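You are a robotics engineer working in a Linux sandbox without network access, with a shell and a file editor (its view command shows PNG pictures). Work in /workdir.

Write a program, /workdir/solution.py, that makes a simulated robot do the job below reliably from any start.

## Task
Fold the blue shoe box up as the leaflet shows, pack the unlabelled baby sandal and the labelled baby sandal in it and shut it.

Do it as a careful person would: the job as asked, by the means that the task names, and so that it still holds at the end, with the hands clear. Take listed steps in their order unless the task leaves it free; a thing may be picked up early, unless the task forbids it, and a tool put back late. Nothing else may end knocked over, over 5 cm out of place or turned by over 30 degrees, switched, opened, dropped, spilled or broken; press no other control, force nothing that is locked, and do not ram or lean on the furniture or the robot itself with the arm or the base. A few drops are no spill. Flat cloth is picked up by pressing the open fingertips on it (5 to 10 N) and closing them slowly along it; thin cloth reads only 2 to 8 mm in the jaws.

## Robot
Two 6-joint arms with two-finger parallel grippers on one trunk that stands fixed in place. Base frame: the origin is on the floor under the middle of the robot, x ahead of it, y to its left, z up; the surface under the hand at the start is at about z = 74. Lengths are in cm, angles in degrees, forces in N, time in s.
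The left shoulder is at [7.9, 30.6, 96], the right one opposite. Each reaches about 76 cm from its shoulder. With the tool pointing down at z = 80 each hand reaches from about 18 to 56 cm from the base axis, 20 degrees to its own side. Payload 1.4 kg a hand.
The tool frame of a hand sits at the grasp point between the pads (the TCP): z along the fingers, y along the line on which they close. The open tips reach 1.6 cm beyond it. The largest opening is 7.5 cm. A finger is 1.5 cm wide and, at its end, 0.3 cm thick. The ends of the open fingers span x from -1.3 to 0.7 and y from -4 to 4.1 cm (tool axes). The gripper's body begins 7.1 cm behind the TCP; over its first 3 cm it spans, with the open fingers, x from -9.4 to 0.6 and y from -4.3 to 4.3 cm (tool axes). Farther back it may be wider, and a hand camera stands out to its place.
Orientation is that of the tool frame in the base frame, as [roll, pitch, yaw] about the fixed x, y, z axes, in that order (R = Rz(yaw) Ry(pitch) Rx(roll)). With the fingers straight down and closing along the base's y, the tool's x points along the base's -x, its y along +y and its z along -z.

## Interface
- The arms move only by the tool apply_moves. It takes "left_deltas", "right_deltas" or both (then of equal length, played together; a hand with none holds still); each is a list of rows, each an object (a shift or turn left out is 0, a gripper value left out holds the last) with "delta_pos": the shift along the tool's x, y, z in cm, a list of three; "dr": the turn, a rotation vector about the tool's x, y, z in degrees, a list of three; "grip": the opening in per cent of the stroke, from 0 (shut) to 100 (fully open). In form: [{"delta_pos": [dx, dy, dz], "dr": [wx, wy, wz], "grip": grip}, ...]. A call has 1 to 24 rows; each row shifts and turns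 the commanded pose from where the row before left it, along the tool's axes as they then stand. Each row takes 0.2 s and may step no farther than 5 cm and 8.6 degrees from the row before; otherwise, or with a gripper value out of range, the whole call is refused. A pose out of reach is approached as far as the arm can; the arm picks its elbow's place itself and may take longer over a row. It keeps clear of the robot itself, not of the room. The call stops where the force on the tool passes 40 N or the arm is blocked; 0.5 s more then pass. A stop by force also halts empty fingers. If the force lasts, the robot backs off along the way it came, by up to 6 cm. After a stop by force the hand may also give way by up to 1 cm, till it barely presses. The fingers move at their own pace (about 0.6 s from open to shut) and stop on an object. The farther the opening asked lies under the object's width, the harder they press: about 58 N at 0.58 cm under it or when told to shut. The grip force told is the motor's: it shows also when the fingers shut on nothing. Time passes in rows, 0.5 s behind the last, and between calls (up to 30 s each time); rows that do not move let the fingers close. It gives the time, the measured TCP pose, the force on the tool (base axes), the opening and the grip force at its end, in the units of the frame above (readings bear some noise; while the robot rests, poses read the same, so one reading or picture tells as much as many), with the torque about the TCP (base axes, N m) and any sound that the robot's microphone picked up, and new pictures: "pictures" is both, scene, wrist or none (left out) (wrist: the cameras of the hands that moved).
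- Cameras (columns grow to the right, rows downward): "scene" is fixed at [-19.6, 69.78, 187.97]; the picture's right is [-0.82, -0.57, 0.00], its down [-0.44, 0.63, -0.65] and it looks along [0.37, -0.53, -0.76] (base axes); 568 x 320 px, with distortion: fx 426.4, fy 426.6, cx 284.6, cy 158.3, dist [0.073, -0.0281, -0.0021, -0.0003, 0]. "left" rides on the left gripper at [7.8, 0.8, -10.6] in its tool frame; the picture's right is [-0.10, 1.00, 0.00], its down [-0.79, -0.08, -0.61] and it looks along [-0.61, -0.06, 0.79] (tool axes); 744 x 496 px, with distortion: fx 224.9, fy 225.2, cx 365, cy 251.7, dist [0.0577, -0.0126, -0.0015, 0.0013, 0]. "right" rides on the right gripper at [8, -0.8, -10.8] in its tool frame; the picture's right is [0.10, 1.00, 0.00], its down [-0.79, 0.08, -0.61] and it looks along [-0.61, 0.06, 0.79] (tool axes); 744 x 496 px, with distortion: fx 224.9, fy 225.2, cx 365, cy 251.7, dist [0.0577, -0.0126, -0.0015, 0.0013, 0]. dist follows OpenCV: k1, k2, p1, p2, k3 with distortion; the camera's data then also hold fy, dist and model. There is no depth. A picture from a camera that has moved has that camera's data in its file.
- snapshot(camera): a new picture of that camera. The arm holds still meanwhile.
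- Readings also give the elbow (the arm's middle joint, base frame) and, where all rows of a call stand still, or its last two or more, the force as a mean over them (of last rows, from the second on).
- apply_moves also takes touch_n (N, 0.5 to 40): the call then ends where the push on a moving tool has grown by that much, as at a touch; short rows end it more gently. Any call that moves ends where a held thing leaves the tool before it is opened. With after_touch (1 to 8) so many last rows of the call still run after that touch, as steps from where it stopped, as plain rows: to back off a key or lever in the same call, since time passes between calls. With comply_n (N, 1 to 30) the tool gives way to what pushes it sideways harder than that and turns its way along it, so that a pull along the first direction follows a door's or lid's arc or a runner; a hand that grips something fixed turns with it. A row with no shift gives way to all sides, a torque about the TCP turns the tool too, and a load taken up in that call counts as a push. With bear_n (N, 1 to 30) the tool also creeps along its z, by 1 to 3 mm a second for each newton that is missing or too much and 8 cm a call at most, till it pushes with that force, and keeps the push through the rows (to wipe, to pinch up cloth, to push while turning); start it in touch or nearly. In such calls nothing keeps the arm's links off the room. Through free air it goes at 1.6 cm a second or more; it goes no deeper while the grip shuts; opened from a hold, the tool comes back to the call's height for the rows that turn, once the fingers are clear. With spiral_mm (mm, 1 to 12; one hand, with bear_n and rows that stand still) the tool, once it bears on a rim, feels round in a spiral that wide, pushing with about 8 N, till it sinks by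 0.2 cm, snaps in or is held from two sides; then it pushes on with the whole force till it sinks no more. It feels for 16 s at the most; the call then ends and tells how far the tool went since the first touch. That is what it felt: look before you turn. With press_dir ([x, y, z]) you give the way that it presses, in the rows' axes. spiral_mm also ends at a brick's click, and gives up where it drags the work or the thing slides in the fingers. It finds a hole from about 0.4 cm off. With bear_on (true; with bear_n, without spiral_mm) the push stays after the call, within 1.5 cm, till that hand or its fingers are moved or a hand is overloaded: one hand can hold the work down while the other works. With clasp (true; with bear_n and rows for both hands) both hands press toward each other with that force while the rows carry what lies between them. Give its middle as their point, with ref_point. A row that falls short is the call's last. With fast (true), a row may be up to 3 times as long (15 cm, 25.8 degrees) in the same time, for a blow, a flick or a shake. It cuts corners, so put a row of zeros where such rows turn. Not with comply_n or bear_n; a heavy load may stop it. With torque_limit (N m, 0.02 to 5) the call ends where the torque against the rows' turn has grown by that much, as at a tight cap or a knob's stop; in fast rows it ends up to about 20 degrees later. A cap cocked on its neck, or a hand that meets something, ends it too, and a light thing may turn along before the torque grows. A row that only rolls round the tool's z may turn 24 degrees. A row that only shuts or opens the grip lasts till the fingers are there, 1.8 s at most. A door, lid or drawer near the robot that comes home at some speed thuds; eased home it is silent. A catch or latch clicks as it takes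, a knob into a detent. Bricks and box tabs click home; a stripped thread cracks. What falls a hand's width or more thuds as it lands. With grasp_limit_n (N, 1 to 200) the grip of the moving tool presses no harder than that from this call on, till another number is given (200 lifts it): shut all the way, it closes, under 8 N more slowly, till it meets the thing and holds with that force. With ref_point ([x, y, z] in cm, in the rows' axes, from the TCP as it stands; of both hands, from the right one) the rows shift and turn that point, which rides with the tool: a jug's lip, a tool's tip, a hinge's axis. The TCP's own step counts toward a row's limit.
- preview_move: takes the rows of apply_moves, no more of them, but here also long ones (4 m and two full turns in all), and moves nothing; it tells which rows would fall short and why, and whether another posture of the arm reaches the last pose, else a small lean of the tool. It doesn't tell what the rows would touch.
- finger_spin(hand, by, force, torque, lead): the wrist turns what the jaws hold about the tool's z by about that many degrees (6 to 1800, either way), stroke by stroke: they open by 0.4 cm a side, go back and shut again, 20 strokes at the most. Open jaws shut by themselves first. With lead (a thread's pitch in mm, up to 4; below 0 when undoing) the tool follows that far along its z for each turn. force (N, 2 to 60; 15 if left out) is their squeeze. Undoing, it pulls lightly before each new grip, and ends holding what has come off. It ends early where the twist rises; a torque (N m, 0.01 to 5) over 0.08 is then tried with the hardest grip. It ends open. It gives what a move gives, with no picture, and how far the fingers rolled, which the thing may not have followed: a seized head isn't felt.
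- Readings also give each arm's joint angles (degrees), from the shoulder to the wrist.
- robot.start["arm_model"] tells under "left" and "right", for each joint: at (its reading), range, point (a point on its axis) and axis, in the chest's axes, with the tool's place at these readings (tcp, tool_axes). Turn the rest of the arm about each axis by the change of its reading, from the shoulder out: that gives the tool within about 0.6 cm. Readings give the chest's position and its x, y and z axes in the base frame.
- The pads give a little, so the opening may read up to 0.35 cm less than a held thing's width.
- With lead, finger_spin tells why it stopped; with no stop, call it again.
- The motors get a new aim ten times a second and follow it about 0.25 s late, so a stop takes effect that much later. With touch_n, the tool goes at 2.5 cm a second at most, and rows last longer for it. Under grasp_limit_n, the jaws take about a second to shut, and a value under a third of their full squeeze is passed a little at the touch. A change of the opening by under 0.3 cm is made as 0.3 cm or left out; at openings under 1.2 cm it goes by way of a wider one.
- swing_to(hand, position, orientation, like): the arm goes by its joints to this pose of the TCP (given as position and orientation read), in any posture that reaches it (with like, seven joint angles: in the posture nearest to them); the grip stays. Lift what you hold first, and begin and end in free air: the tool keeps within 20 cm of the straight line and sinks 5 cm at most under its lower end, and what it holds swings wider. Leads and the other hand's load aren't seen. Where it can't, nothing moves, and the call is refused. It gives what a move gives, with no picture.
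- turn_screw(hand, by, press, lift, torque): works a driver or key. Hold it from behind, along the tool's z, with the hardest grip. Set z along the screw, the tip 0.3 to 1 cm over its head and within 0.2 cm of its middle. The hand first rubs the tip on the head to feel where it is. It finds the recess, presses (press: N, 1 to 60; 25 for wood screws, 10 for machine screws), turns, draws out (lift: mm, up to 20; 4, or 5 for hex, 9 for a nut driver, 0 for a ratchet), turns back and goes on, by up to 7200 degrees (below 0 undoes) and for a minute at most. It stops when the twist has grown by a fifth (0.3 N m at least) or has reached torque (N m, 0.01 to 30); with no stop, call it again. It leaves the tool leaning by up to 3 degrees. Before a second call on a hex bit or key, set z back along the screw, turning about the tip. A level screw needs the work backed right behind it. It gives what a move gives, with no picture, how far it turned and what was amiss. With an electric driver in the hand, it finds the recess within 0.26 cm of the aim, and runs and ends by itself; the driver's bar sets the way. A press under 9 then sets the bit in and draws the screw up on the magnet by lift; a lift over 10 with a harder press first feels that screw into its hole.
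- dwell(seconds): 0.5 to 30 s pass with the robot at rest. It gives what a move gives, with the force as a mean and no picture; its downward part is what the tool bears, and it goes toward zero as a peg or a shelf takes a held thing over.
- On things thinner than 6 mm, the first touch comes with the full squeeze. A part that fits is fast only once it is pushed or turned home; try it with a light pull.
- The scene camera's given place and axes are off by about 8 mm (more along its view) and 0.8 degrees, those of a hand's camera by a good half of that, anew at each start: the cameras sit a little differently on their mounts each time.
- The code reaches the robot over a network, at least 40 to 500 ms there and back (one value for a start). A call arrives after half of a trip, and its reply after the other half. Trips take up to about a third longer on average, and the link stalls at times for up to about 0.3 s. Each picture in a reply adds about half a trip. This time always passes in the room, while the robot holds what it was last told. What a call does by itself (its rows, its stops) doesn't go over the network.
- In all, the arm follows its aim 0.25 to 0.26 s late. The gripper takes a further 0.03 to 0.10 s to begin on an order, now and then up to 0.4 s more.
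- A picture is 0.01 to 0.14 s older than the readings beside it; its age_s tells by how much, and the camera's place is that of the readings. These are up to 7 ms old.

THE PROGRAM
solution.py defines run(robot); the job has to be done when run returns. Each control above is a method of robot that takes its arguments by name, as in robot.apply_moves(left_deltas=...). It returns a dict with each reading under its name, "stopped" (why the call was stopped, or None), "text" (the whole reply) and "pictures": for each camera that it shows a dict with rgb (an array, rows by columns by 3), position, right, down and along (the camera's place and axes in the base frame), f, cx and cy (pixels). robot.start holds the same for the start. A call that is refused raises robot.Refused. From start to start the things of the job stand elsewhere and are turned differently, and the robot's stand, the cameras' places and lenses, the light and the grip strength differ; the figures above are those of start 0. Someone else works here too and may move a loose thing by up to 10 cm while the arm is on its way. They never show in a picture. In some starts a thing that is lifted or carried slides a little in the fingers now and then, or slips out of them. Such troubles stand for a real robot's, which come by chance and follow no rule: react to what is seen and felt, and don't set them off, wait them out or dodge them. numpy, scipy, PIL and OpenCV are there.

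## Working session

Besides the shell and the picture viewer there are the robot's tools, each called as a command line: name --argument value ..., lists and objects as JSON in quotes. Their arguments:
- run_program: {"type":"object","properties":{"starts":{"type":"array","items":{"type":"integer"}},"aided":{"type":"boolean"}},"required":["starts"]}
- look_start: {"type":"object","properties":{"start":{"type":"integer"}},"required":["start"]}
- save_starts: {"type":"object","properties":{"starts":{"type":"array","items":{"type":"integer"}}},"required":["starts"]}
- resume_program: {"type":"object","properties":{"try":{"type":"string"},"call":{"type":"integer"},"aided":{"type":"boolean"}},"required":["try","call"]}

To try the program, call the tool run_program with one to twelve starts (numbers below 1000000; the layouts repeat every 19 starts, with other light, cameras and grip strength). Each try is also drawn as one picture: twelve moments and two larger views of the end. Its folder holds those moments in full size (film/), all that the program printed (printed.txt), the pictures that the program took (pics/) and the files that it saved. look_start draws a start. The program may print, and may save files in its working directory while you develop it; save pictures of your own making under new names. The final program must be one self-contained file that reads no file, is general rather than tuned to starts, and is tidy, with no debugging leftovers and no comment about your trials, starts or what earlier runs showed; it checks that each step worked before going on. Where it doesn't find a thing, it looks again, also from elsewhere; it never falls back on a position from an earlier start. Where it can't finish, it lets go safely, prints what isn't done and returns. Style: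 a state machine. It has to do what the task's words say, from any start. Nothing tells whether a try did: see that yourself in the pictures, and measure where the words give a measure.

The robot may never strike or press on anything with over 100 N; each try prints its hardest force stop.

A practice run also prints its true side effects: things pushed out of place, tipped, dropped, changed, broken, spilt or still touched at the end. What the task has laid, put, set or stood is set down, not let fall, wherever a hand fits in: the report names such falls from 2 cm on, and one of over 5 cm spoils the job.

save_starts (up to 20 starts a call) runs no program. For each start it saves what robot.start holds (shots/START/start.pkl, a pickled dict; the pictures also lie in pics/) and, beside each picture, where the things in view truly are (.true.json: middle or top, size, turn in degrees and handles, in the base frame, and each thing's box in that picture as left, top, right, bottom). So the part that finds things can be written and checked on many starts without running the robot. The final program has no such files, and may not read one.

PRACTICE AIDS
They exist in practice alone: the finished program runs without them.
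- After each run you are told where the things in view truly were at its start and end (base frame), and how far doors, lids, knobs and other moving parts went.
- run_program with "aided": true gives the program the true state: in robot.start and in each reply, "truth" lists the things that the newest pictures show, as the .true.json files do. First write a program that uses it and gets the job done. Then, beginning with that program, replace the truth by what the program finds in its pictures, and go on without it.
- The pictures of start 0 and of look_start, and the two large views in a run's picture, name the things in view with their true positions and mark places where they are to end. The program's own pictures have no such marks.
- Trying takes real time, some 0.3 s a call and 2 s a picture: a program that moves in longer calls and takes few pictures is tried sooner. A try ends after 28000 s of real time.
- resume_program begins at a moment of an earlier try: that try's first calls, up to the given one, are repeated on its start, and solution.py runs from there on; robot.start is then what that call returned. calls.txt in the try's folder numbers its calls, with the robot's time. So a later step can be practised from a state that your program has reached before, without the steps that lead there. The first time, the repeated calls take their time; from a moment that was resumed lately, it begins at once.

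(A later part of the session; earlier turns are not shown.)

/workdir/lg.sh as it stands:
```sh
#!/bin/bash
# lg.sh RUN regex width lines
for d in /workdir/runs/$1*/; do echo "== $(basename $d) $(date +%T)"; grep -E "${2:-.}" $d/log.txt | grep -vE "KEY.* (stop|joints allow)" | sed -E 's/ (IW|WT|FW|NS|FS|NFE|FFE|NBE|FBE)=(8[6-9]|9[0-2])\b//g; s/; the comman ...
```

```bash
cd /workdir; ls runs | tail -20; ./lg.sh 103_start398 'STOP|TROUBLE|half|lowered|before|folded|tucked|look|lock|roll' 200 60
```

```text
099_start100
100_start100
101_start100
102_start199
102_start220
102_start238
102_start252
102_start278
103_start380
103_start382
103_start383
103_start386
103_start391
103_start392
103_start393
103_start394
103_start395
103_start396
103_start397
103_start398
== 103_start398 18:32:25
look 1 r 6.3 299/3 e0.5  box (55.0 -13.8 24.9) 
look 12 r 107.7 159/1 e0.5   box (54.5 -13.7 24.5) 
look 13 r 135.1 248/2 e0.6   box (41.5 -12.8 6.0) 
look 14 r 157.4 216/3 e0.6   box (40.2 -12.3 2.6) 
look 15 r 179.7 220/3 e0.6   box (40.0 -12.4 2.0) 
look 16 l 230.7 123/2 e0.5   box (40.0 -12.4 1.9) 
look 17 r 239.1 121/1 e0.3   box (39.9 -12.5 2.1) 
look 18 l 279.9 176/3 e0.7   box (40.6 -13.1 2.5) 
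look 19 r 288.2 162/13 e0.3  FS=6 box (40.1 -12.8 2.8) 
## half 297.2 r (13.2 -4.3 3.4) lag (-5.3 -0.1 -0.9) w 7.49  
look 20 r 316.3 218/29 e0.6  box (40.1 -12.8 1.9) 
look 21 r 330.9 207/27 e0.8   box (39.9 -12.8 2.0) 
look 22 l 343.1 114/6 e0.5   box (43.5 -12.5 0.2) 
look 23 l 388.1 159/14 e0.6   box (39.8 -13.2 0.1) 
look 24 r 396.5 85/22 e0.3  NS=18 box (39.6 -13.8 0.3) 
## half 405.3 r (-13.6 -4.1 2.7) lag (5.7 1.1 1.2) w 7.49  
!! STOP 409.9 stopped in row 14 (right hand): the held thing left the tool [] crease:1292<fold_side:1812<near_side:1820
look 25 r 428.4 152/4 e0.9  NS=70 box (43.0 -10.9 6.7) 
## half 430.9 r (-14.8 -3.9 3.1) lag (-1.0 -0.1 0.2) w 3.02  
look 26 r 449.9 177/32 e0.7  box (43.0 -10.8 7.3) 
look 27 r 466.9 174/15 e0.7   box (42.6 -12.1 6.7) 
look 28 r 480.8 253/27 e0.6   box (39.9 -11.8 0.5) 
look 29 l 486.3 129/8 e0.7   box (39.9 -11.8 0.3) 
look 30 r 494.5 160/13 e0.6   box (39.7 -11.9 0.9) 
look 31 r 524.5 197/42 e1.0   box (39.7 -12.4 0.4) 
look 32 r 554.9 159/9 e0.6   box (40.0 -12.0 0.8) 
look 33 r 585.6 185/5 e0.6   box (39.3 -12.1 -0.2) 
look 34 r 614.1 236/13 e0.7  NFE=85 NBE=93 FFE=84 box (39.1 -12.1 -0.6) 
look 35 r 624.2 327/3 e0.9  WT=-3 IW=3 box (39.0 -12.2 -0.2) 
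look 36 r 627.0 276/3 e0.7  WT=-4 box (39.0 -12.3 -0.5) 
look 37 r 629.7 327/8 e0.7   box (39.0 -12.3 -0.4) 
look 38 r 656.0 281/5 e0.7  FW=20 WT=-3 IW=2 box (38.6 -12.2 1.1) 
look 39 l 662.9 251/10 e0.8   box (38.7 -12.4 1.2) 
look 40 r 669.3 234/3 e0.7  FW=20 WT=4 IW=-5 box (38.6 -12.1 1.2) 
## roll 48 35 +0 up 0.3 677.6 r (-4.2 -14.1 10.2) lag (0.0 0.5 0.0) w 1.98  
## roll 60 35 +0 up 0.0 678.8 r (-4.2 -11.9 10.9) lag (0.1 0.5 0.1) w 4.0  
## roll 72 35 +0 up 0.0 680.2 r (-4.1 -9.6 11.4) lag (0.0 0.5 0.1) w 5.98  
## roll 82 35 +0 up 0 681.5 r (-4.1 -7.7 11.3) lag (0.1 0.6 0.1) w 7.45  
## roll 87 43 +0 up 0.0 682.8 r (-4.0 -6.3 10.8) lag (0.0 0.9 0.0) w 7.45  
## roll 87 55 +0 up 0.1 684.1 r (-4.0 -5.6 10.2) lag (0 0.7 -0.4) w 7.49  
## roll 87 68 +0 up 0.1 685.3 r (-4.0 -5.0 9.3) lag (-0.1 0.5 -0.6) w 7.49  
## roll 87 80 +0 up 0.1 686.6 r (-4.0 -4.6 8.4) lag (-0.1 0.3 -0.7) w 7.49  
## roll 87 92 +0 up 0.0 687.9 r (-4.0 -4.3 7.3) lag (-0.1 0.1 -0.7) w 7.49  
## roll 87 104 +0 up 0.3 689.2 r (-4.0 -4.3 6.6) lag (-0.1 0.1 -1.0) w 6.77  
## roll 87 116 +0 up 0.2 690.5 r (-4.0 -4.4 5.6) lag (-0.1 0.0 -0.9) w 5.8  
## roll 88 128 +0 up 0.0 691.8 r (-3.9 -4.5 4.4) lag (-0.1 -0.1 -0.6) w 4.97  
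## roll 88 140 +0 up -0.1 693.7 r (-4.0 -5.1 3.5) lag (0.0 0.1 -0.4) w 4.21  
## roll 89 152 +0 up 0.2 695.0 r (-4.0 -6.1 3.0) lag (0.0 0.4 -0.6) w 3.06  
CHECKPOINT rolled11 695.0 
## lock 3 F(-0.7 1.2 0.3) 697.1 r (-4.3 -7.9 3.6) lag (-1.2 -0.4 0.4) w 2.99  
!! STOP 699.2 stopped in row 3 (right hand): the held thing left the tool [] lock_front:1396<front:1867
## lock 1.6 F(1.2 -0.8 1.9) 703.2 r (-4.4 -8.3 3.7) lag (-1.1 0.0 -0.3) w 1.58  
## lock 0 F(1.3 -2.4 3.1) 705.2 r (-4.4 -8.3 3.7) lag (-1.0 0.1 -0.3) w 1.33  
## lock 1.05 F(10.1 -1.0 27.9) 708.9 r (-4.8 -8.4 3.2) lag (-4.6 -0.7 -4.4) w 1.26  
## lock 0 F(9.5 0.1 25.2) 714.5 r (-5.1 -8.6 2.7) lag (-4.3 -0.5 -4.0) w 0.72  
!! STOP 715.6 stopped in row 2 (right hand): the force on the tool passed its limit at 40 N (the readings are from after the stop) [] lock_front:1402<front:1867
!! KEY 715.6 heard click, click lock_front:1402
look 41 r 721.9 252/23 e0.8  box (38.7 -12.3 1.4) 
look 42 r 735.9 399/28 e0.9   box (38.5 -12.0 1.4) 
look 43 l 776.9 364/13 e0.8  BW=32 box (40.1 -12.0 -6.1) 
```

```bash
cd /workdir; cat s/h_job.py; grep -n "wings_stand" -A32 s/g_fold.py | sed -n 1,120p
```

```text
# ---------------------------------------------------------------- handling the sandals

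SLOTS = (4.3, -3.0)  # where the sandals lie across the box, along its y
PAIR = 150  # two sandals cover more than this area, one less
SOLE = 4.15  # jaws that shut farther have only the soft upper of a sandal
GRIP_HEIGHT, SHIFT, CARRY = 1.8, 5, 11.3  # fingertip heights: to take, to lay aside, to pack


def card_rims(place, names=HINGES):
    """The outlines of panels of the flat blank at this place, on the table."""
    rims = np.vstack([PANELS[name].rim[::2] for name in names])
    return (rims @ rot_z(place[2]).T)[:, :2] + place[:2]


def gap(a, b):
    return np.linalg.norm(a[:, None, :2] - b[:, :2], axis=2).min()


def above(hand, sandal, height, tilt=0):
    """A stop over a sandal, with the heading along it that needs the least roll of the wrist."""
    ahead = outward(hand, sandal.p)
    return upright(hand, sandal.p + UP * height, ahead + wrap(sandal.heading - ahead, 180), tilt)


class Handling(Folding):
    """Finds, lifts and sets down the sandals."""

    def scout(self, hand):
        """Views of this hand's side of the table, and the sandals that they show there."""
        views, found = [], []
        for x, y in ((40, 42), (54, 40), (38, 54), (24, 48), (24, 22)):
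            p = vec(x, y * SIDE[hand], self.level(21))
            self.arms.travel(hand, *upright(hand, p, 0, 8), height=self.level(14), grip=7.5, rest=2)
            views.append(self.view(hand))
            found += [sandal for sandal in see_sandals(views[-1], self.level(0))
                      if (sandal.p[1] - PACK_PLACE[1]) * SIDE[hand] > 0 and sandal.area < PAIR
                      and max(abs(self.box.local(sandal.p))) > 11]
            if found and len(views) > 1:
                break
        return views, sorted(found, key=lambda sandal: abs(sandal.area - 82))

    def along_jaws(self, hand, view, width):
        """Where along the tool's x a sandal shows, in a strip that runs between the jaws."""
        spots = np.mgrid[-12:14:0.1, -width / 2:width / 2 + 0.1:0.3, 0.6:0.7].reshape(3, -1).T
        points = self.arms.at(hand, 0 * TIP) + spots @ self.arms.axes(hand).T
        return spots[view.at(view.lime, points[None])[0] > 0.9, 0]

    def offset_in_jaws(self, hand, view):
        """How far along the tool's x the middle of the sandal between the jaws lies."""
        along = self.along_jaws(hand, view, 2.4)
        offset = along.max(initial=0) - SANDAL_END
        self.note('offset %.1f far %.1f' % (offset, along.min(initial=0)), hand, sandals=True)
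        require(abs(offset) < 3.5 and along.min() < -1, 'no sandal lies well between the jaws')
        return offset

    def lift(self, hand, sandal, height):
        """Looks at a sandal till it lies under the hand, takes it and raises it.

        Gives the tilt of the tool that keeps it level, and how low it hangs if taken aslant.
        """
        arms = self.arms
        for _ in range(4):
            arms.travel(hand, *above(hand, sandal, 12.5), height=self.level(12), grip=7.5, rest=2)
            seen = see_sandals(self.view(hand), self.level(0))
            require(seen, 'a sandal is not where it was')
            before, sandal = sandal, min(seen, key=lambda s: np.linalg.norm(s.p - sandal.p))
            self.note('sandal %s %.0f a%.0f' % (sandal.p.round(1), sandal.heading, sandal.area), hand, sandals=True)
            if (np.linalg.norm(sandal.p - before.p) < 2
                    and abs(wrap(sandal.heading - before.heading, 180)) < 20):
                break
        p, R = above(hand, sandal, GRIP_HEIGHT)
        p = p + UP * max(4 * abs(R[2, 1]) - 1, 0)
        arms.travel(hand, *backed(hand, p, R, 8)[0])
        arms.follow(hand, backed(hand, p, R, 6, 4.5, 3, 1.5, 0.5, 0), rest=2)
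        self.note('around', hand, sandals=True)
        require(arms.at(hand)[2] < p[2] + 1.8, 'the fingers landed on a sandal')
        self.offset_in_jaws(hand, self.view(hand))
        arms.jaws(hand, 0, grasp_limit_n=25)
        if 2 < arms.width[hand] < SOLE:
            self.note('regrip', hand, sandals=True)
            arms.jaws(hand, 7.5)
            arms.jaws(hand, 0)
        self.taken = hand, p, R
        arms.follow(hand, raised(hand, p, R, *sweep(1, height - GRIP_HEIGHT, 2.5)))
        self.note('lifted', hand, sandals=True)
        require(arms.width[hand] > 2, 'the jaws missed a sandal')
        return min(np.degrees(np.arcsin(-R[2, 0])), 25), 6 * abs(R[2, 1])

    def set_down(self, hand, p, R, short=3.2):
        """Lowers the sandal till it rests and lets go, unless it stays too far short of p."""
        arms = self.arms
        stops = raised(hand, p, R, *sweep(max(arms.at(hand)[2] - p[2], 2), 2, 2), 1, 0.4, 0)
        arms.follow(hand, stops + [(p, R, -2 * UP)], rest=2)
        self.note('down', hand, sandals=True)
        if arms.at(hand)[2] > p[2] + short:
            arms.follow(hand, stops[::-1])
            raise Trouble('a sandal meets something on its way down')
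        arms.jaws(hand, 7.5, grasp_limit_n=200)
        self.leave_sandal(hand, p, R)

    def leave_sandal(self, hand, p, R):
        """Draws the open jaws off; a sandal that rises with a finger is set down once more."""
        for _ in range(5):
            far_end = self.along_jaws(hand, self.view(hand), 6).min(initial=0)
            self.arms.follow(hand, backed(hand, p, R, 1, 3, 5, 7), rest=2)
            receded = self.along_jaws(hand, self.view(hand), 6).min(initial=9) - far_end
            self.note('leave %.1f %.1f' % (far_end, receded), hand, sandals=True)
            if receded > 2.6:
                self.taken = None
                self.arms.follow(hand, backed(hand, p, R, 9, 11), rest=2)
                return
            self.arms.follow(hand, backed(hand, p, R, 5, 3, 1, 0), rest=2)
        raise Trouble('a sandal hangs on a finger')

    def in_the_way(self, hand, sandal, margin=0):
        """Whether a sandal lies where the blank slides, the hands fold or the lid will stand."""
        start = self.box.place
        path = np.vstack([card_rims(start + (WORK_PLACE - start) * part) for part in (0, 0.3, 0.7)])
        work = np.vstack([card_rims(WORK_PLACE), card_rims(WORK_PLACE - (0, 8, 0), FRONT_PANELS)])
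        if gap(sandal.spine(), path) < 3 + margin or gap(sandal.spine(), work) < 6.5 + margin:
            return True
        p, R = above(hand, sandal, GRIP_HEIGHT)
        return gap(p - np.outer((0, 9, 18), R[:, 2]), card_rims(PACK_PLACE, ['lid'])) < 8.5 + margin

    def free_spot(self, hand, views):
        """A place for a sandal on bare table, out of the way and within easy reach."""
        footprint = np.mgrid[-8:9:2, -6:7:2, 0:1].reshape(3, -1).T
        spots = [Sandal(vec(x, y * SIDE[hand], self.level(0)), heading, 0)
                 for x in range(36, 65, 2) for y in range(26, 60, 2) for heading in (0, 90)]
        spots.sort(key=lambda spot: np.linalg.norm(spot.p - shoulder(hand)) + spot.heading / 20)
        bare = [cv2.dilate((view.table | view.green).astype(np.uint8), np.ones((9, 9)))
                for view in views]
        for spot in spots:
            points = spot.p + footprint @ rot_z(spot.heading).T
            seen = np.max([view.at(mask, points[None]) for view, mask in zip(views, bare)], 0)
            if seen.mean() > 0.97 and not self.in_the_way(hand, spot, 1):
                return spot
        raise Trouble('there is no room to lay a sandal aside')

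    def lay_aside(self, hand):
        """Moves the sandal on this side out of the way, if it is in it."""
        for _ in range(4):
            views, sandals = self.scout(hand)
            self.note('scouted %s' % [(s.p.round(1), round(s.heading)) for s in sandals], hand, sandals=True)
            if not sandals or not self.in_the_way(hand, sandals[0]):
                self.go_home(hand)
                return
            spot = self.free_spot(hand, views)
            tilt, sag = self.lift(hand, sandals[0], SHIFT)
            self.arms.line(hand, *above(hand, spot, SHIFT + sag, tilt))
            self.set_down(hand, *above(hand, spot, GRIP_HEIGHT, tilt))
        raise Trouble('a sandal stays in the way')

    def contents(self):
        """The sandals that lie in the box; two that touch show as one of twice the area."""
        self.hover('right', 0, 0, 15, 90)
        inside = [sandal for sandal in see_sandals(self.look('right'), self.level(0))
                  if max(abs(self.box.local(sandal.p))) < 9 and sandal.area > 50]
        self.note('contents %s' % [(fmt(self.box.local(s.p)), round(s.heading - self.box.yaw), round(s.area)) for s in inside], 'right', sandals=True)
        return inside

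    def lies_well(self, sandal):
        """Whether a sandal lies flat between the walls and, if alone, leaves room for the other."""
        x, y, _ = abs(self.box.local(sandal.p))
        aside = y > 1.6 and abs(wrap(sandal.heading - self.box.yaw, 180)) < 25
        return x < 3 and y < 6.8 and (aside or PAIR < sandal.area < 250)

    def stow(self, hand, sandal, slot):
        """Carries a sandal past the raised lid and sets it down in the box."""
        arms, box = self.arms, self.box
        height = CARRY + min(self.failures[State.PACK], 3)
        tilt, sag = self.lift(hand, sandal, height)
        if hand == 'left':
            for x, y, heading in ((32, 34, -60), (29, 3, -80)):
                p = vec(x, y, self.level(height + sag + 1.2))
                arms.line(hand, *upright(hand, p, heading, tilt))
        arms.line(hand, *upright(hand, box.at(0, slot, height + sag), box.yaw, tilt), rest=2)
        require(arms.width[hand] > 2, 'a sandal slipped out of the jaws')
        offset = self.offset_in_jaws(hand, self.look(hand)) + TIP[2] * cos_sin(tilt)[1]
        require(self.box_near(PACK_PLACE, (5, 5, 15)), 'the box has moved away')
        p = box.at(offset, slot, GRIP_HEIGHT + CARD)
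        self.set_down(hand, *upright(hand, p, box.yaw, tilt))
        self.go_home(hand)


# ---------------------------------------------------------------- the state machine

class State(Enum):
    """Each state is worked by the method of Job that bears its name."""
    SEARCH = 'finding the blank'
    CALIBRATE = 'calibrating the arms'
    LAY_OUT = 'laying the blank out'
    FAR_SIDE = 'folding the far side up'
    NEAR_SIDE = 'folding the near side up'
    EARS = 'turning the ears in'
    FRONT = 'folding and locking the front wall'
    BACK = 'folding the back wall up'
    WINGS = 'folding the wings of the lid'
    FLAP = 'folding the flap of the lid'
    PACK = 'packing the sandals'
    SHUT = 'shutting the lid'
    DONE = 'done'


class Job(Handling):
    """The states; each checks its result and gives the state that follows."""

    def search(self):
        for hand in SIDE:
            self.arms.swing(hand, HOME[hand], DOWN)
        self.locate(range(-180, 180, 6))
        if abs(self.box.yaw) > 90:
            x, y, yaw = self.box.place
            self.arms.mirror()
            self.calibration = Calibration(self.arms)
            self.box.put((x, -y, wrap(180 - yaw)))
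        return State.CALIBRATE

    def calibrate(self):
        self.survey()
        return State.LAY_OUT

    def lay_out(self):
        for hand in SIDE:
            self.lay_aside(hand)
        self.overview()
        self.go_home('right')
        self.place_blank((0.8, 1.3, 2.2))
        self.survey()
        return State.FAR_SIDE

    def loosen_far_side(self):
        """Holds the far side down and pries the rest of the blank up."""
        self.hold(FAR_HOLD)
        self.look_at(NEAR_PRY)
        self.pry(NEAR_PRY, 30, (19, 33))
        self.release()

    def loosen_near_side(self):
        """Holds the near side down, clear of the table's edge, and lifts the far side."""
        standing = self.box.angles['far side']
        self.take(FAR_SIDE, {})
        self.drag(FAR_SIDE, INLAND_PLACE)
        self.hold(NEAR_HOLD)
        self.box.put(INLAND_PLACE)
        self.bend(FAR_SIDE, [{'near side': a, 'far side': standing - a * 0.66}
                             for a in sweep(0, 46, 4)], flat='near side')
        self.lift_hold()
        self.arms.line('left', self.box.at(-12, 24, 9), self.arms.axes('left'))
        self.go_home('left')
        self.drag(FAR_SIDE, WORK_PLACE)
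        self.leave(FAR_SIDE)
        self.go_home('right')

    def fold_side(self, name, loosen):
        hold, stroke = RAISING[name]
        self.place_blank()
        if self.box.angles[name] < 5:
            loosen()
            self.box.angles[name] = 10
            self.save('ajar_' + name.split()[0])
        self.hold(hold)
        for attempt in range(4):
            self.look_at(stroke, scan(name, range(0, 121, 15)))
            angle = self.box.angles[name]
            if angle > (83.5 if attempt < 2 else 80):
                self.box.angles.update({ear: -8 for ear in PANELS if PANELS[ear].parent == name})
                self.release()
                return
            require(angle >= 5 or not attempt, 'the %s lies flat again' % name)
            self.crease(stroke, max(angle, 9))
        raise Trouble('the %s does not stay up' % name)

    def far_side(self):
        self.fold_side('far side', self.loosen_far_side)
        return State.NEAR_SIDE

    def near_side(self):
        self.fold_side('near side', self.loosen_near_side)
        return State.EARS

    def ears(self):
        self.place_blank()
        self.hold(EAR_HOLD, 14)
        scans = [scan(pinch.panel, (-10, 15, 40, 65, 85, 105)) for pinch in EARS]
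        if self.failures[State.EARS]:
            self.overview(*scans)
        for _ in range(3):
            for pinch in EARS:
                name, side = pinch.panel, PANELS[pinch.panel].parent
                if self.box.angles[name] < 68:
                    turns = sweep(max(self.box.angles[name], 15), 147, 6)
                    leans = np.interp(turns, (15, 50), (88 + pinch.way % 90, 88))
                    self.swing_by(pinch, [{name: a, side: b} for a, b in zip(turns, leans)],
                                  back=abs(turns - 90).argmin())
            self.overview(*scans)
            if all(self.box.angles[pinch.panel] >= 68 for pinch in EARS):
                self.release()
                return State.FRONT
        raise Trouble('an ear does not stay in')

    def loosen_front(self):
        """Tips the blank forward by an ear, so that the table creases the front wall."""
        self.swing_by(EARS[0], [{'base': a, 'front wall': a} for a in sweep(0, 38, 4)], back=0)
        self.box.angles['front wall'] = 12

    def front(self):
        arms, box = self.arms, self.box
        leaning = [scan('near side', (88, 70)), FRONT_STATES]
        self.look_at_front(scans=leaning if self.failures[State.FRONT] else ())
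        self.place_blank()
        if box.angles['front wall'] < 20 and self.look_at_front(-20) < 1.2:
            self.loosen_front()
            require(self.look_at_front(-20) > 0.9, 'the front wall lies flat again')
            self.save('ajar_front')
        self.go_home('right')
        self.hold(FRONT_HOLD)
        if box.angles['front wall'] < 80:
            self.look_at_front(-20)
            arms.clicks = 0
            self.roll_front()
            self.save('rolled')
            for force in (24, 21, 18, 24, 27):
                if arms.clicks < 2:
                    with suppress(Stopped):
                        self.lock_front(force)
            self.withdraw('right')
            self.look_at_front()
            require(arms.clicks >= 2 or box.angles['front wall'] >= 80, 'the tabs do not go home')
        box.angles.update({name: 90 for name in HINGES if 'front' in name or 'side' in name
                           or name in ('wall top', 'inner wall')})
        self.release()
        return State.BACK

    def back(self):
        """Tips the tray so that the flap can be taken, and swings the back wall up by it."""
        arms, box = self.arms, self.box
        self.turn_tray(39.5, -12.5, -6, 20)
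        poses = []
        for a in sweep(24, 90, 6):
            p, R = self.grasp(FLAP, {'base': 0, 'back wall': a, 'lid': a / 12, 'flap': -a / 12})
            poses.append((p + UP * TAUT * (a - 24) / 66, R))
        arms.travel('left', *backed('left', *poses[0], 8)[0], height=self.level(14), grip=7.5)
        arms.follow('left', backed('left', *poses[0], 6, 4, 2, 0, -1), rest=1)
        self.turn_tray(39.5, -12.5, -6)
        self.pinch(FLAP, poses[0])
        arms.follow('left', poses)
        box.angles.update({'back wall': 25, 'lid': 3})
        arms.wait(10)
        self.note('back up', 'left')
        arms.follow('left', poses[1:][::-1])
        self.withdraw('left')
        self.look_at_lid(scan('back wall', range(2, 60, 6)))
        require(box.angles['back wall'] > 15, 'the back wall lies flat again')
        return State.WINGS

    def wings(self):
        if self.failures[State.WINGS] and self.wings_stand():
            return State.FLAP
        for _ in range(3):
            self.go_behind_lid()
            slope = sum(self.box.angles[name] for name in SWAYING)
            self.turn_tray(41.5, -17, 22, np.clip(49 - slope, 0, 25))
            for pinch in WINGS:
                if self.box.angles[pinch.panel] < 78:
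                    turns = sweep(max(self.box.angles[pinch.panel], 0), 147, 6)
                    self.swing_by(pinch, [{pinch.panel: a} for a in turns],
                                  back=abs(turns - 87).argmin(), clear=10)
                    self.go_behind_lid()
            if self.wings_stand():
                return State.FLAP
        raise Trouble('a wing does not stay up')

    def flap(self):
        self.turn_tray(39.5, -12.5, -20)
        guesses = scan('flap', range(0, 106, 15))
        if self.failures[State.FLAP]:
            self.look_at_lid(guesses)
        back, lid, start = (self.box.angles[name] for name in (*SWAYING, 'flap'))
        start, top = max(start, 0), min(54 - lid, 50)
        states = [{'flap': start, 'back wall': a} for a in sweep(back, top, 6)]
        states += [{'flap': a, 'back wall': top - a / 7} for a in sweep(start, 120, 6)]
        self.go_behind_lid()
        self.swing_by(FLAP, states, back=-9, seconds=3)
        self.box.angles['back wall'] = back
        self.look_at_lid(guesses)
        require(self.box.angles['flap'] > 50, 'the flap does not stay folded')
        self.go_home('left')
        self.place_tray()
        return State.PACK

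    def pack(self):
        hands, box = sorted(SIDE, key=self.arms.real), self.box
        for _ in range(6):
            inside = self.contents()
            if not self.box_near(PACK_PLACE, (3, 3, 9)):
                self.place_tray()
                continue
            astray = [sandal for sandal in inside if not self.lies_well(sandal)]
            across = sum(box.local(sandal.p)[1] for sandal in inside if self.lies_well(sandal))
            slot = SLOTS[int(across > 0)]
            if astray:
                self.stow('right', astray[0], slot)
                continue
            if sum(sandal.area for sandal in inside) > PAIR:
                return State.SHUT
            self.go_home('right')
            for hand in hands[::-1] if inside else hands:
                sandals = self.scout(hand)[1]
                if sandals:
                    self.stow(hand, sandals[0], slot)
                    break
                self.go_home(hand)
            else:
                raise Trouble('a sandal is nowhere to be seen')
        raise Trouble('the sandals do not lie in the box')

    def shut(self):
        if not self.is_shut():
            self.lower_lid()
            if self.tuck_flap():
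                self.press_lid(4)
            self.go_home('right')
        self.box.angles.update(LID_STATES[0])
        self.hover('left', -14, -2, 18, 0, 10)
        self.look('left', LID_STATES)
        self.go_home('left')
        require(self.is_shut(), 'the lid does not stay shut')
        return State.DONE

    def let_go(self):
        """Sets down what is carried and takes the hands clear, the one that holds the box last."""
        holder = 'left' if self.held else 'right'
        failures = Trouble, self.arms.robot.Refused
        if self.taken and self.arms.width[self.taken[0]] > 2:
            hand, p, R = self.taken
            with suppress(*failures):
                self.arms.travel(hand, *backed(hand, p, R, 9)[0], height=self.clearance())
                self.set_down(hand, p, R, short=np.inf)
        for hand in (OTHER[holder], holder):
            with suppress(*failures):
                if hand == 'right' and self.tray is not None:
                    self.turn_tray(*self.tray[:3])
            with suppress(*failures):
                if hand == 'left' and self.held:
                    self.lift_hold()
                else:
                    self.withdraw(hand)
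            with suppress(*failures):
                self.go_home(hand)
            with suppress(*failures):
                self.arms.swing(hand, HOME[hand], DOWN)
        self.held = self.tray = self.taken = None
        self.box.angles['base'] = 0

    def work(self, state):
        """Goes from state to state; one that fails is begun anew after a fresh look."""
        lost = False
        while state is not State.DONE:
            try:
                self.save(state, lost)
                if lost and state is not State.SEARCH:
                    self.locate(self.box.yaw + np.arange(-42, 43, 6))
                state, lost = getattr(self, state.name.lower())(), False
            except (Trouble, self.arms.robot.Refused) as trouble:
                print('%s: %s' % (state.value, trouble))
                self.note('TROUBLE %s: %s' % (state.name, trouble))
                self.let_go()
                self.failures[state] += 1
                lost = True
                if self.failures[state] > 6:
                    left = list(State)[list(State).index(state):-1]
                    print('Not done: ' + ', '.join(step.value for step in left))
                    return
        print('The sandals are packed and the box is shut.')


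def run(robot):
    Job(robot).work(State.SEARCH)
319:    def wings_stand(self):
320-        """Looks at the wings from behind the lid, where no two angles have the same outline."""
321-        scans = [scan(pinch.panel, range(0, 106, 15)) for pinch in WINGS]
322-        self.turn_tray(39.5, -12.5, -20)
323-        self.hover('left', 0, 21, max(self.box.top() + 4, 19), -90)
324-        with suppress(Trouble):  # dev
325-            self.look('left', *scans)
326-        if not all(self.box.angles[pinch.panel] >= 78 for pinch in WINGS): self.look_at_lid(*scans)  # dev
327-        return all(self.box.angles[pinch.panel] >= 78 for pinch in WINGS)
328-
329-    def on_lid(self, back, lid, along, push, pull=0):
330-        """A stop for the left fingers on the lid's outer face, or behind its end while low."""
331-        box, angles = self.box, {'back wall': back, 'lid': lid}
332-        R = box.axes @ facing(0, 0, -np.interp(back + lid, (66, 90), (36, 25)))
333-        p, axes = box.on_panel('lid', -4, 15.72 + along, angles)
334-        p = p - axes[:, 2] * 0.3
335-        if back + lid < 66:
336-            p = box.on_panel('lid', -4, 32.98, angles)[0] + R @ vec(0, 1.2, 3.5)
337-        return p, within_reach('left', p, R), axes[:, 2] * push - box.axes[:, 1] * pull
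338-
339-    def on_front_of(self, *places):
340-        """Stops for the right fingers, which point down at the front of the box."""
341-        return [(self.box.at(0, y, z), self.box.axes @ facing(90, 45)) for y, z in places]
342-
343-    def lower_lid(self):
344-        """Swings the back wall up and the lid half over, while the right fingers stop the box.
345-
346-        The left fingers slide toward the lid's crease as they push, which keeps the box down.
347-        """
348-        arms, box = self.arms, self.box
349-        self.hover('right', 0, -10, 14, 90, 10, grip=4)
350-        self.look('right')
351-        arms.follow('right', self.on_front_of((-13, 11), (-11.5, 4), (-9.3, 3.5)), HEEL)
```

```bash
cd /workdir; ./lg.sh 103_start398 'STOP|TROUBLE|lowered|before|folded|tucked|look|lid|pack|contents|CHECK' 220 200 | tail -90; sed -n 255,460p s/g_fold.py
```

```text
look 23 l 388.1 159/14 e0.6   box (39.8 -13.2 0.1) 
look 24 r 396.5 85/22 e0.3  NS=18 box (39.6 -13.8 0.3) 
!! STOP 409.9 stopped in row 14 (right hand): the held thing left the tool [] crease:1292<fold_side:1812<near_side:1820
look 25 r 428.4 152/4 e0.9  NS=70 box (43.0 -10.9 6.7) 
look 26 r 449.9 177/32 e0.7  box (43.0 -10.8 7.3) 
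CHECKPOINT ears8 462.7 
look 27 r 466.9 174/15 e0.7   box (42.6 -12.1 6.7) 
look 28 r 480.8 253/27 e0.6   box (39.9 -11.8 0.5) 
look 29 l 486.3 129/8 e0.7   box (39.9 -11.8 0.3) 
look 30 r 494.5 160/13 e0.6   box (39.7 -11.9 0.9) 
look 31 r 524.5 197/42 e1.0   box (39.7 -12.4 0.4) 
look 32 r 554.9 159/9 e0.6   box (40.0 -12.0 0.8) 
look 33 r 585.6 185/5 e0.6   box (39.3 -12.1 -0.2) 
look 34 r 614.1 236/13 e0.7  NFE=85 NBE=93 FFE=84 box (39.1 -12.1 -0.6) 
CHECKPOINT front9 622.0 
look 35 r 624.2 327/3 e0.9  WT=-3 IW=3 box (39.0 -12.2 -0.2) 
look 36 r 627.0 276/3 e0.7  WT=-4 box (39.0 -12.3 -0.5) 
look 37 r 629.7 327/8 e0.7   box (39.0 -12.3 -0.4) 
look 38 r 656.0 281/5 e0.7  FW=20 WT=-3 IW=2 box (38.6 -12.2 1.1) 
CHECKPOINT ajar_front10 656.0 
look 39 l 662.9 251/10 e0.8   box (38.7 -12.4 1.2) 
look 40 r 669.3 234/3 e0.7  FW=20 WT=4 IW=-5 box (38.6 -12.1 1.2) 
CHECKPOINT rolled11 695.0 
!! STOP 699.2 stopped in row 3 (right hand): the held thing left the tool [] lock_front:1396<front:1867
!! STOP 715.6 stopped in row 2 (right hand): the force on the tool passed its limit at 40 N (the readings are from after the stop) [] lock_front:1402<front:1867
look 41 r 721.9 252/23 e0.8  box (38.7 -12.3 1.4) 
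CHECKPOINT back12 733.5 
look 42 r 735.9 399/28 e0.9   box (38.5 -12.0 1.4) 
look 43 l 776.9 364/13 e0.8  BW=32 box (40.1 -12.0 -6.1) 
CHECKPOINT wings13 776.9 
look 44 l 786.2 248/59 e0.7   box (41.5 -17.0 22.3) 
look 45 l 823.1 274/52 e0.8   box (42.1 -17.7 23.8) 
look 46 l 863.3 194/12 e0.7  NW=86 FWi=87 box (40.2 -12.7 -19.2) 
CHECKPOINT flap14 863.3 
look 47 l 874.0 270/68 e1.1   box (40.1 -14.2 -19.8) 
look 48 l 897.3 345/20 e0.6  FL=68 box (40.5 -12.6 -19.7) 
CHECKPOINT pack15 906.6 
look 49 r 910.6 249/9 e0.7   box (39.7 -9.7 -29.7) 
## contents [] 910.6 r (39.2 -9.0 15.0) lag (-0.1 -0.1 0.1) w 7.49  
look 54 l 938.7 221/15 e0.7   box (39.8 -9.1 -29.8) 
look 57 r 956.4 254/6 e0.7   box (39.6 -9.7 -29.8) 
## contents [('(-0.4 5.0 0.0)', 173, 88)] 956.4 r (39.9 -9.3 14.9) lag (-0.2 0.1 0.2) w 7.49  
look 62 r 981.4 276/7 e0.8   box (39.4 -9.3 -29.7) 
look 65 r 998.1 268/7 e0.7   box (39.4 -9.9 -29.8) 
## contents [('(-0.7 -2.3 0.0)', 177, 192)] 998.1 r (39.3 -9.6 14.9) lag (0.0 0.3 0.2) w 7.49  
CHECKPOINT shut16 998.1 
look 66 r 1001.3 117/52 e0.9   box (39.7 -9.9 -29.8) 
look 67 l 1007.1 400/10 e0.7  BW=9 box (39.8 -9.1 -30.0) 
!! STOP 1012.7 stopped in row 6 (left hand): the force on the tool passed its limit at 40 N (the readings are from after the stop) [] lower_lid:1489<shut:1961
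## TROUBLE SHUT: stopped in row 6 (left hand): the force on the tool passed its limit at 40 N (the readings are from after the stop) 1014.2  
   at recover:306 < play:286 < follow:310 < lower_lid:1489 < shut:1961
CHECKPOINT shut17 1030.0 lost
look 68 r 1033.6 334/37 e0.7  box (39.4 -10.3 -29.6) 
look 69 r 1045.8 128/59 e0.9   box (39.3 -10.3 -29.1) 
look 70 l 1051.6 409/7 e0.7   box (39.6 -9.5 -29.7) 
## lowered 1067.0 l (-4.1 0.5 13.9) lag (0.0 0 -0.2) w 0.0  
look 71 r 1067.0 151/114 e1.1 BAD  
## TROUBLE SHUT: the box is not where it was 1067.0  
   at require:27 < look:1041 < tuck_flap:1506 < shut:1962 < work:2005
CHECKPOINT shut18 1080.7 lost
look 72 r 1084.6 324/53 e0.7  box (39.0 -10.7 -28.4) 
look 73 r 1096.5 120/50 e0.9   box (39.0 -10.7 -27.8) 
look 74 l 1102.3 395/14 e0.7  L=27 box (39.3 -10.2 -28.6) 
## lowered 1116.7 l (-3.8 0.4 15.0) lag (-0.2 -0.5 -0.9) w 0.0  
look 75 r 1116.7 80/135 e1.0 BAD  
## TROUBLE SHUT: the box is not where it was 1116.7  
   at require:27 < look:1041 < tuck_flap:1506 < shut:1962 < work:2005
CHECKPOINT shut19 1131.2 lost
look 76 r 1135.0 270/11 e0.5  box (36.1 -19.9 -16.6) 
look 77 r 1146.5 96/51 e0.9 BAD  
## TROUBLE SHUT: the box is not where it was 1146.5  
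   at require:27 < look:1041 < lower_lid:1476 < shut:1961 < work:2005
CHECKPOINT shut20 1158.6 lost
look 78 r 1162.3 267/14 e0.6  box (36.1 -19.9 -16.5) 
look 79 r 1174.5 96/51 e0.9 BAD  
## TROUBLE SHUT: the box is not where it was 1174.5  
   at require:27 < look:1041 < lower_lid:1476 < shut:1961 < work:2005
CHECKPOINT shut21 1186.3 lost
look 80 r 1189.9 270/13 e0.6  box (36.1 -19.9 -16.5) 
look 81 r 1201.9 114/51 e0.9   box (35.9 -19.8 -16.2) 
look 82 l 1208.2 382/9 e0.7  L=29 box (36.2 -19.5 -16.5) 
## lowered 1221.5 l (-4.0 0.1 14.9) lag (-0.1 -0.2 -0.8) w 0.0  
look 83 r 1221.5 55/110 e1.4 BAD  
## TROUBLE SHUT: the box is not where it was 1221.5  
   at require:27 < look:1041 < tuck_flap:1506 < shut:1962 < work:2005
CHECKPOINT shut22 1235.1 lost
look 84 r 1238.9 180/17 e0.5  box (34.7 -29.9 -4.6) 
look 85 r 1251.1 109/22 e0.8   box (34.1 -30.2 -1.8) 
## TROUBLE SHUT: the right hand cannot reach its goal 1251.1  
   at order:254 < follow:310 < lower_lid:1477 < shut:1961 < work:2005
                    break

    def lock_front(self, force):
        """Pinches the inner wall in, then presses it down with the palm between slack jaws."""
        arms, box = self.arms, self.box
        R = box.axes @ facing(0, -20)

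        def work(opening, *rows, **options):
            stops = [(box.at(-5.5, -8.75, z) + R @ (PALM - TIP), R, box.axes @ vec(0, 1.5, -press))
                     for z, press in rows]
            arms.follow('right', stops, PALM, grip=opening, rest=3, **options)
            self.note('lock %s F%s' % (opening, fmt(arms.reply[arms.real('right') + '_contact_force'])), 'right')
            require(arms.width['right'] > 0.4, 'the jaws missed the front wall')

        work(3, (4, 0))
        work(1.6, (4, 0), (4, 0), (3.4, 0))
        work(0, (3.4, 0), grasp_limit_n=40)
        work(1.05, (3, 0), (2.6, 0), *((2.2, press) for press in sweep(2, force, 2.8)))
        for opening in (1.05, 2):
            arms.wait(3)
            work(0, (2.2, force))
            work(opening, (2.2, force))
        work(3, (2.2, 10), (2.6, 0), (4, 0), grasp_limit_n=200)

    def on_front(self):
        p, R = self.grasp(FRONT, {'front wall': 90})
        return p + R[:, 1] * 0.3, R

    def take_front(self):
        """Grips the tray by its front wall."""
        arms = self.arms
        if self.tray is None:
            arms.travel('right', *backed('right', *self.on_front(), 8)[0], height=self.level(11),
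                        grip=5, rest=2)
            self.look('right')
            arms.follow('right', backed('right', *self.on_front(), 6, 4, 2, 0), rest=1)
            arms.jaws('right', 0)
            require(0.4 < arms.width['right'] < 1.3, 'the jaws missed the front wall')
            self.tray = np.r_[self.box.place, 0]

    def turn_tray(self, x, y, yaw, tip=0):
        """Slides the tray to a place by its front wall, tips it forward and bears on it."""
        self.take_front()
        box, start, goal, stops = self.box, self.tray, vec(x, y, yaw, tip), []
        for part in sweep(0, 1, 1 / max(*abs(goal - start) / vec(2, 2, 4, 4), 1)):
            *box.origin[:2], box.yaw, box.angles['base'] = start + (goal - start) * part
            stops.append(self.on_front())
        self.tray = goal
        self.arms.follow('right', stops + [(*stops[-1], -UP * push) for push in (2, 5, 8)], rest=1)
        self.note('turned', 'right')
        require(self.arms.width['right'] > 0.4, 'the front wall slipped out of the jaws')

    def place_tray(self):
        """Slides the tray to where it is packed and shut, and lets go of it."""
        self.turn_tray(*PACK_PLACE)
        self.box.put(PACK_PLACE)
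        self.tray = None
        self.arms.follow('right', [self.on_front()])
        self.withdraw('right')

    def look_at_lid(self, *scans):
        self.hover('left', -13, 21, max(self.box.top() + 4, 19), 0, 10)
        self.look('left', *scans)

    def wings_stand(self):
        """Looks at the wings from behind the lid, where no two angles have the same outline."""
        scans = [scan(pinch.panel, range(0, 106, 15)) for pinch in WINGS]
        self.turn_tray(39.5, -12.5, -20)
        self.hover('left', 0, 21, max(self.box.top() + 4, 19), -90)
        with suppress(Trouble):  # dev
            self.look('left', *scans)
        if not all(self.box.angles[pinch.panel] >= 78 for pinch in WINGS): self.look_at_lid(*scans)  # dev
        return all(self.box.angles[pinch.panel] >= 78 for pinch in WINGS)

    def on_lid(self, back, lid, along, push, pull=0):
        """A stop for the left fingers on the lid's outer face, or behind its end while low."""
        box, angles = self.box, {'back wall': back, 'lid': lid}
        R = box.axes @ facing(0, 0, -np.interp(back + lid, (66, 90), (36, 25)))
        p, axes = box.on_panel('lid', -4, 15.72 + along, angles)
        p = p - axes[:, 2] * 0.3
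        if back + lid < 66:
            p = box.on_panel('lid', -4, 32.98, angles)[0] + R @ vec(0, 1.2, 3.5)
        return p, within_reach('left', p, R), axes[:, 2] * push - box.axes[:, 1] * pull

    def on_front_of(self, *places):
        """Stops for the right fingers, which point down at the front of the box."""
        return [(self.box.at(0, y, z), self.box.axes @ facing(90, 45)) for y, z in places]

    def lower_lid(self):
        """Swings the back wall up and the lid half over, while the right fingers stop the box.

        The left fingers slide toward the lid's crease as they push, which keeps the box down.
        """
        arms, box = self.arms, self.box
        self.hover('right', 0, -10, 14, 90, 10, grip=4)
        self.look('right')
        arms.follow('right', self.on_front_of((-13, 11), (-11.5, 4), (-9.3, 3.5)), HEEL)
        self.look_at_lid(LID_POSES)
        back, lid = box.angles['back wall'], box.angles['lid']

        def over(first, last):
            return [self.on_lid(90, a, np.interp(a, (lid, lid + 30), (14, 11)), 1)
                    for a in sweep(first, last, 6)]

        p, R, _ = self.on_lid(back, lid, 14, 0)
        starts = [p + box.axes @ vec(0, y, z) for y, z in ((5, 10), (4.5, 4), (3, 0))]
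        starts = [(start, within_reach('left', start, R)) for start in starts]
        arms.travel('left', *starts[0], height=self.clearance(), grip=0)
        arms.follow('left', starts + [self.on_lid(a, lid, 14, 0.7) for a in sweep(back, 90, 6)]
                    + over(lid, max(lid, 38)), rest=1)
        self.note('half', 'left')
        arms.follow('right', self.on_front_of((-13, 4), (-16, 6), (-17, 12), (-16, 19)), HEEL)
        arms.follow('left', over(max(lid, 38), 51), rest=2)
        box.angles.update({'back wall': 90, 'lid': 52})
        self.note('lowered', 'left')

    def tuck_flap(self):
        """The right fingers push the flap in behind the front wall while the left lower the lid."""
        arms, box = self.arms, self.box

        def on_flap(lid, flap, along, push=0, gap=0.1):
            state = {'back wall': 90, 'lid': lid, 'flap': flap}
            p, R = box.on_panel('flap', 0, 32.98 + along, state)
            return p - R[:, 2] * gap, box.axes @ facing(90, 45), R[:, 2] * push

        self.look('right')
        _, y, z = box.local(arms.at('left') - box.on_panel('lid', 0, 15.72, {'back wall': 90})[0]
                            + box.origin)
        lid, flap = bearing(vec(z, -y)) + 1.5, min(box.angles['flap'], 68)
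        require(40 < lid < 64, 'the lid is not under the fingers')
        arms.follow('right', [on_flap(lid, flap, 4.4, gap=gap) for gap in (4, 1.5)], HEEL, rest=1)
        self.note('before %.0f %.0f' % (lid, flap), 'right', HEEL)
        arms.follow('right', [on_flap(lid + 5 * part, flap + (117 - flap) * part, 4.4, 2.5 * part)
                              for part in sweep(0, 1, 0.125)], HEEL, rest=1)
        self.note('folded', 'right', HEEL)
        rows = [(a, np.interp(a, (66, 76), (117, 108)), np.interp(a, (lid + 5, 70), (4.4, 3.4)),
                 2.5) for a in sweep(lid + 5, 76, 2)]
        arms.play({'left': [arms.order('left', TIP, *self.on_lid(90, row[0] - 1, 11, 1.8, 1))
                            for row in rows],
                   'right': [arms.order('right', HEEL, *on_flap(*row)) for row in rows]}, rest=2)
        self.note('tucked', 'right', HEEL)
        height = box.local(arms.at('right', HEEL))[2]
        arms.play({'left': [arms.order('left', TIP, *self.on_lid(90, 78, 11, 2))] * 2,
                   'right': [arms.order('right', HEEL, *stop)
                             for stop in [on_flap(76, 95, 3.4), *self.on_front_of((-13, 11))]]})
        return height < 10

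    def press_lid(self, force):
        """Presses the lid down with the left fingers and lifts them off."""
        self.arms.follow('left', [self.on_lid(90, lid, 11, push) for lid, push in
                                  ((80, 2.5), (83, 3), (86, 3), (88, 3), (89, force))], rest=3)
        self.arms.wait(5)
        self.note('pressed', 'left')
        self.arms.follow('left', backed('left', *self.on_lid(90, 90, 11, 0)[:2], 0, 2, 6, 12))

    def is_shut(self):
        """Whether the lid's front edge is down at the front wall."""
        _, y, z = self.box.local(self.box.on_panel('lid', 0, 32.98)[0])
        return y < -7 and z < 7.9
```

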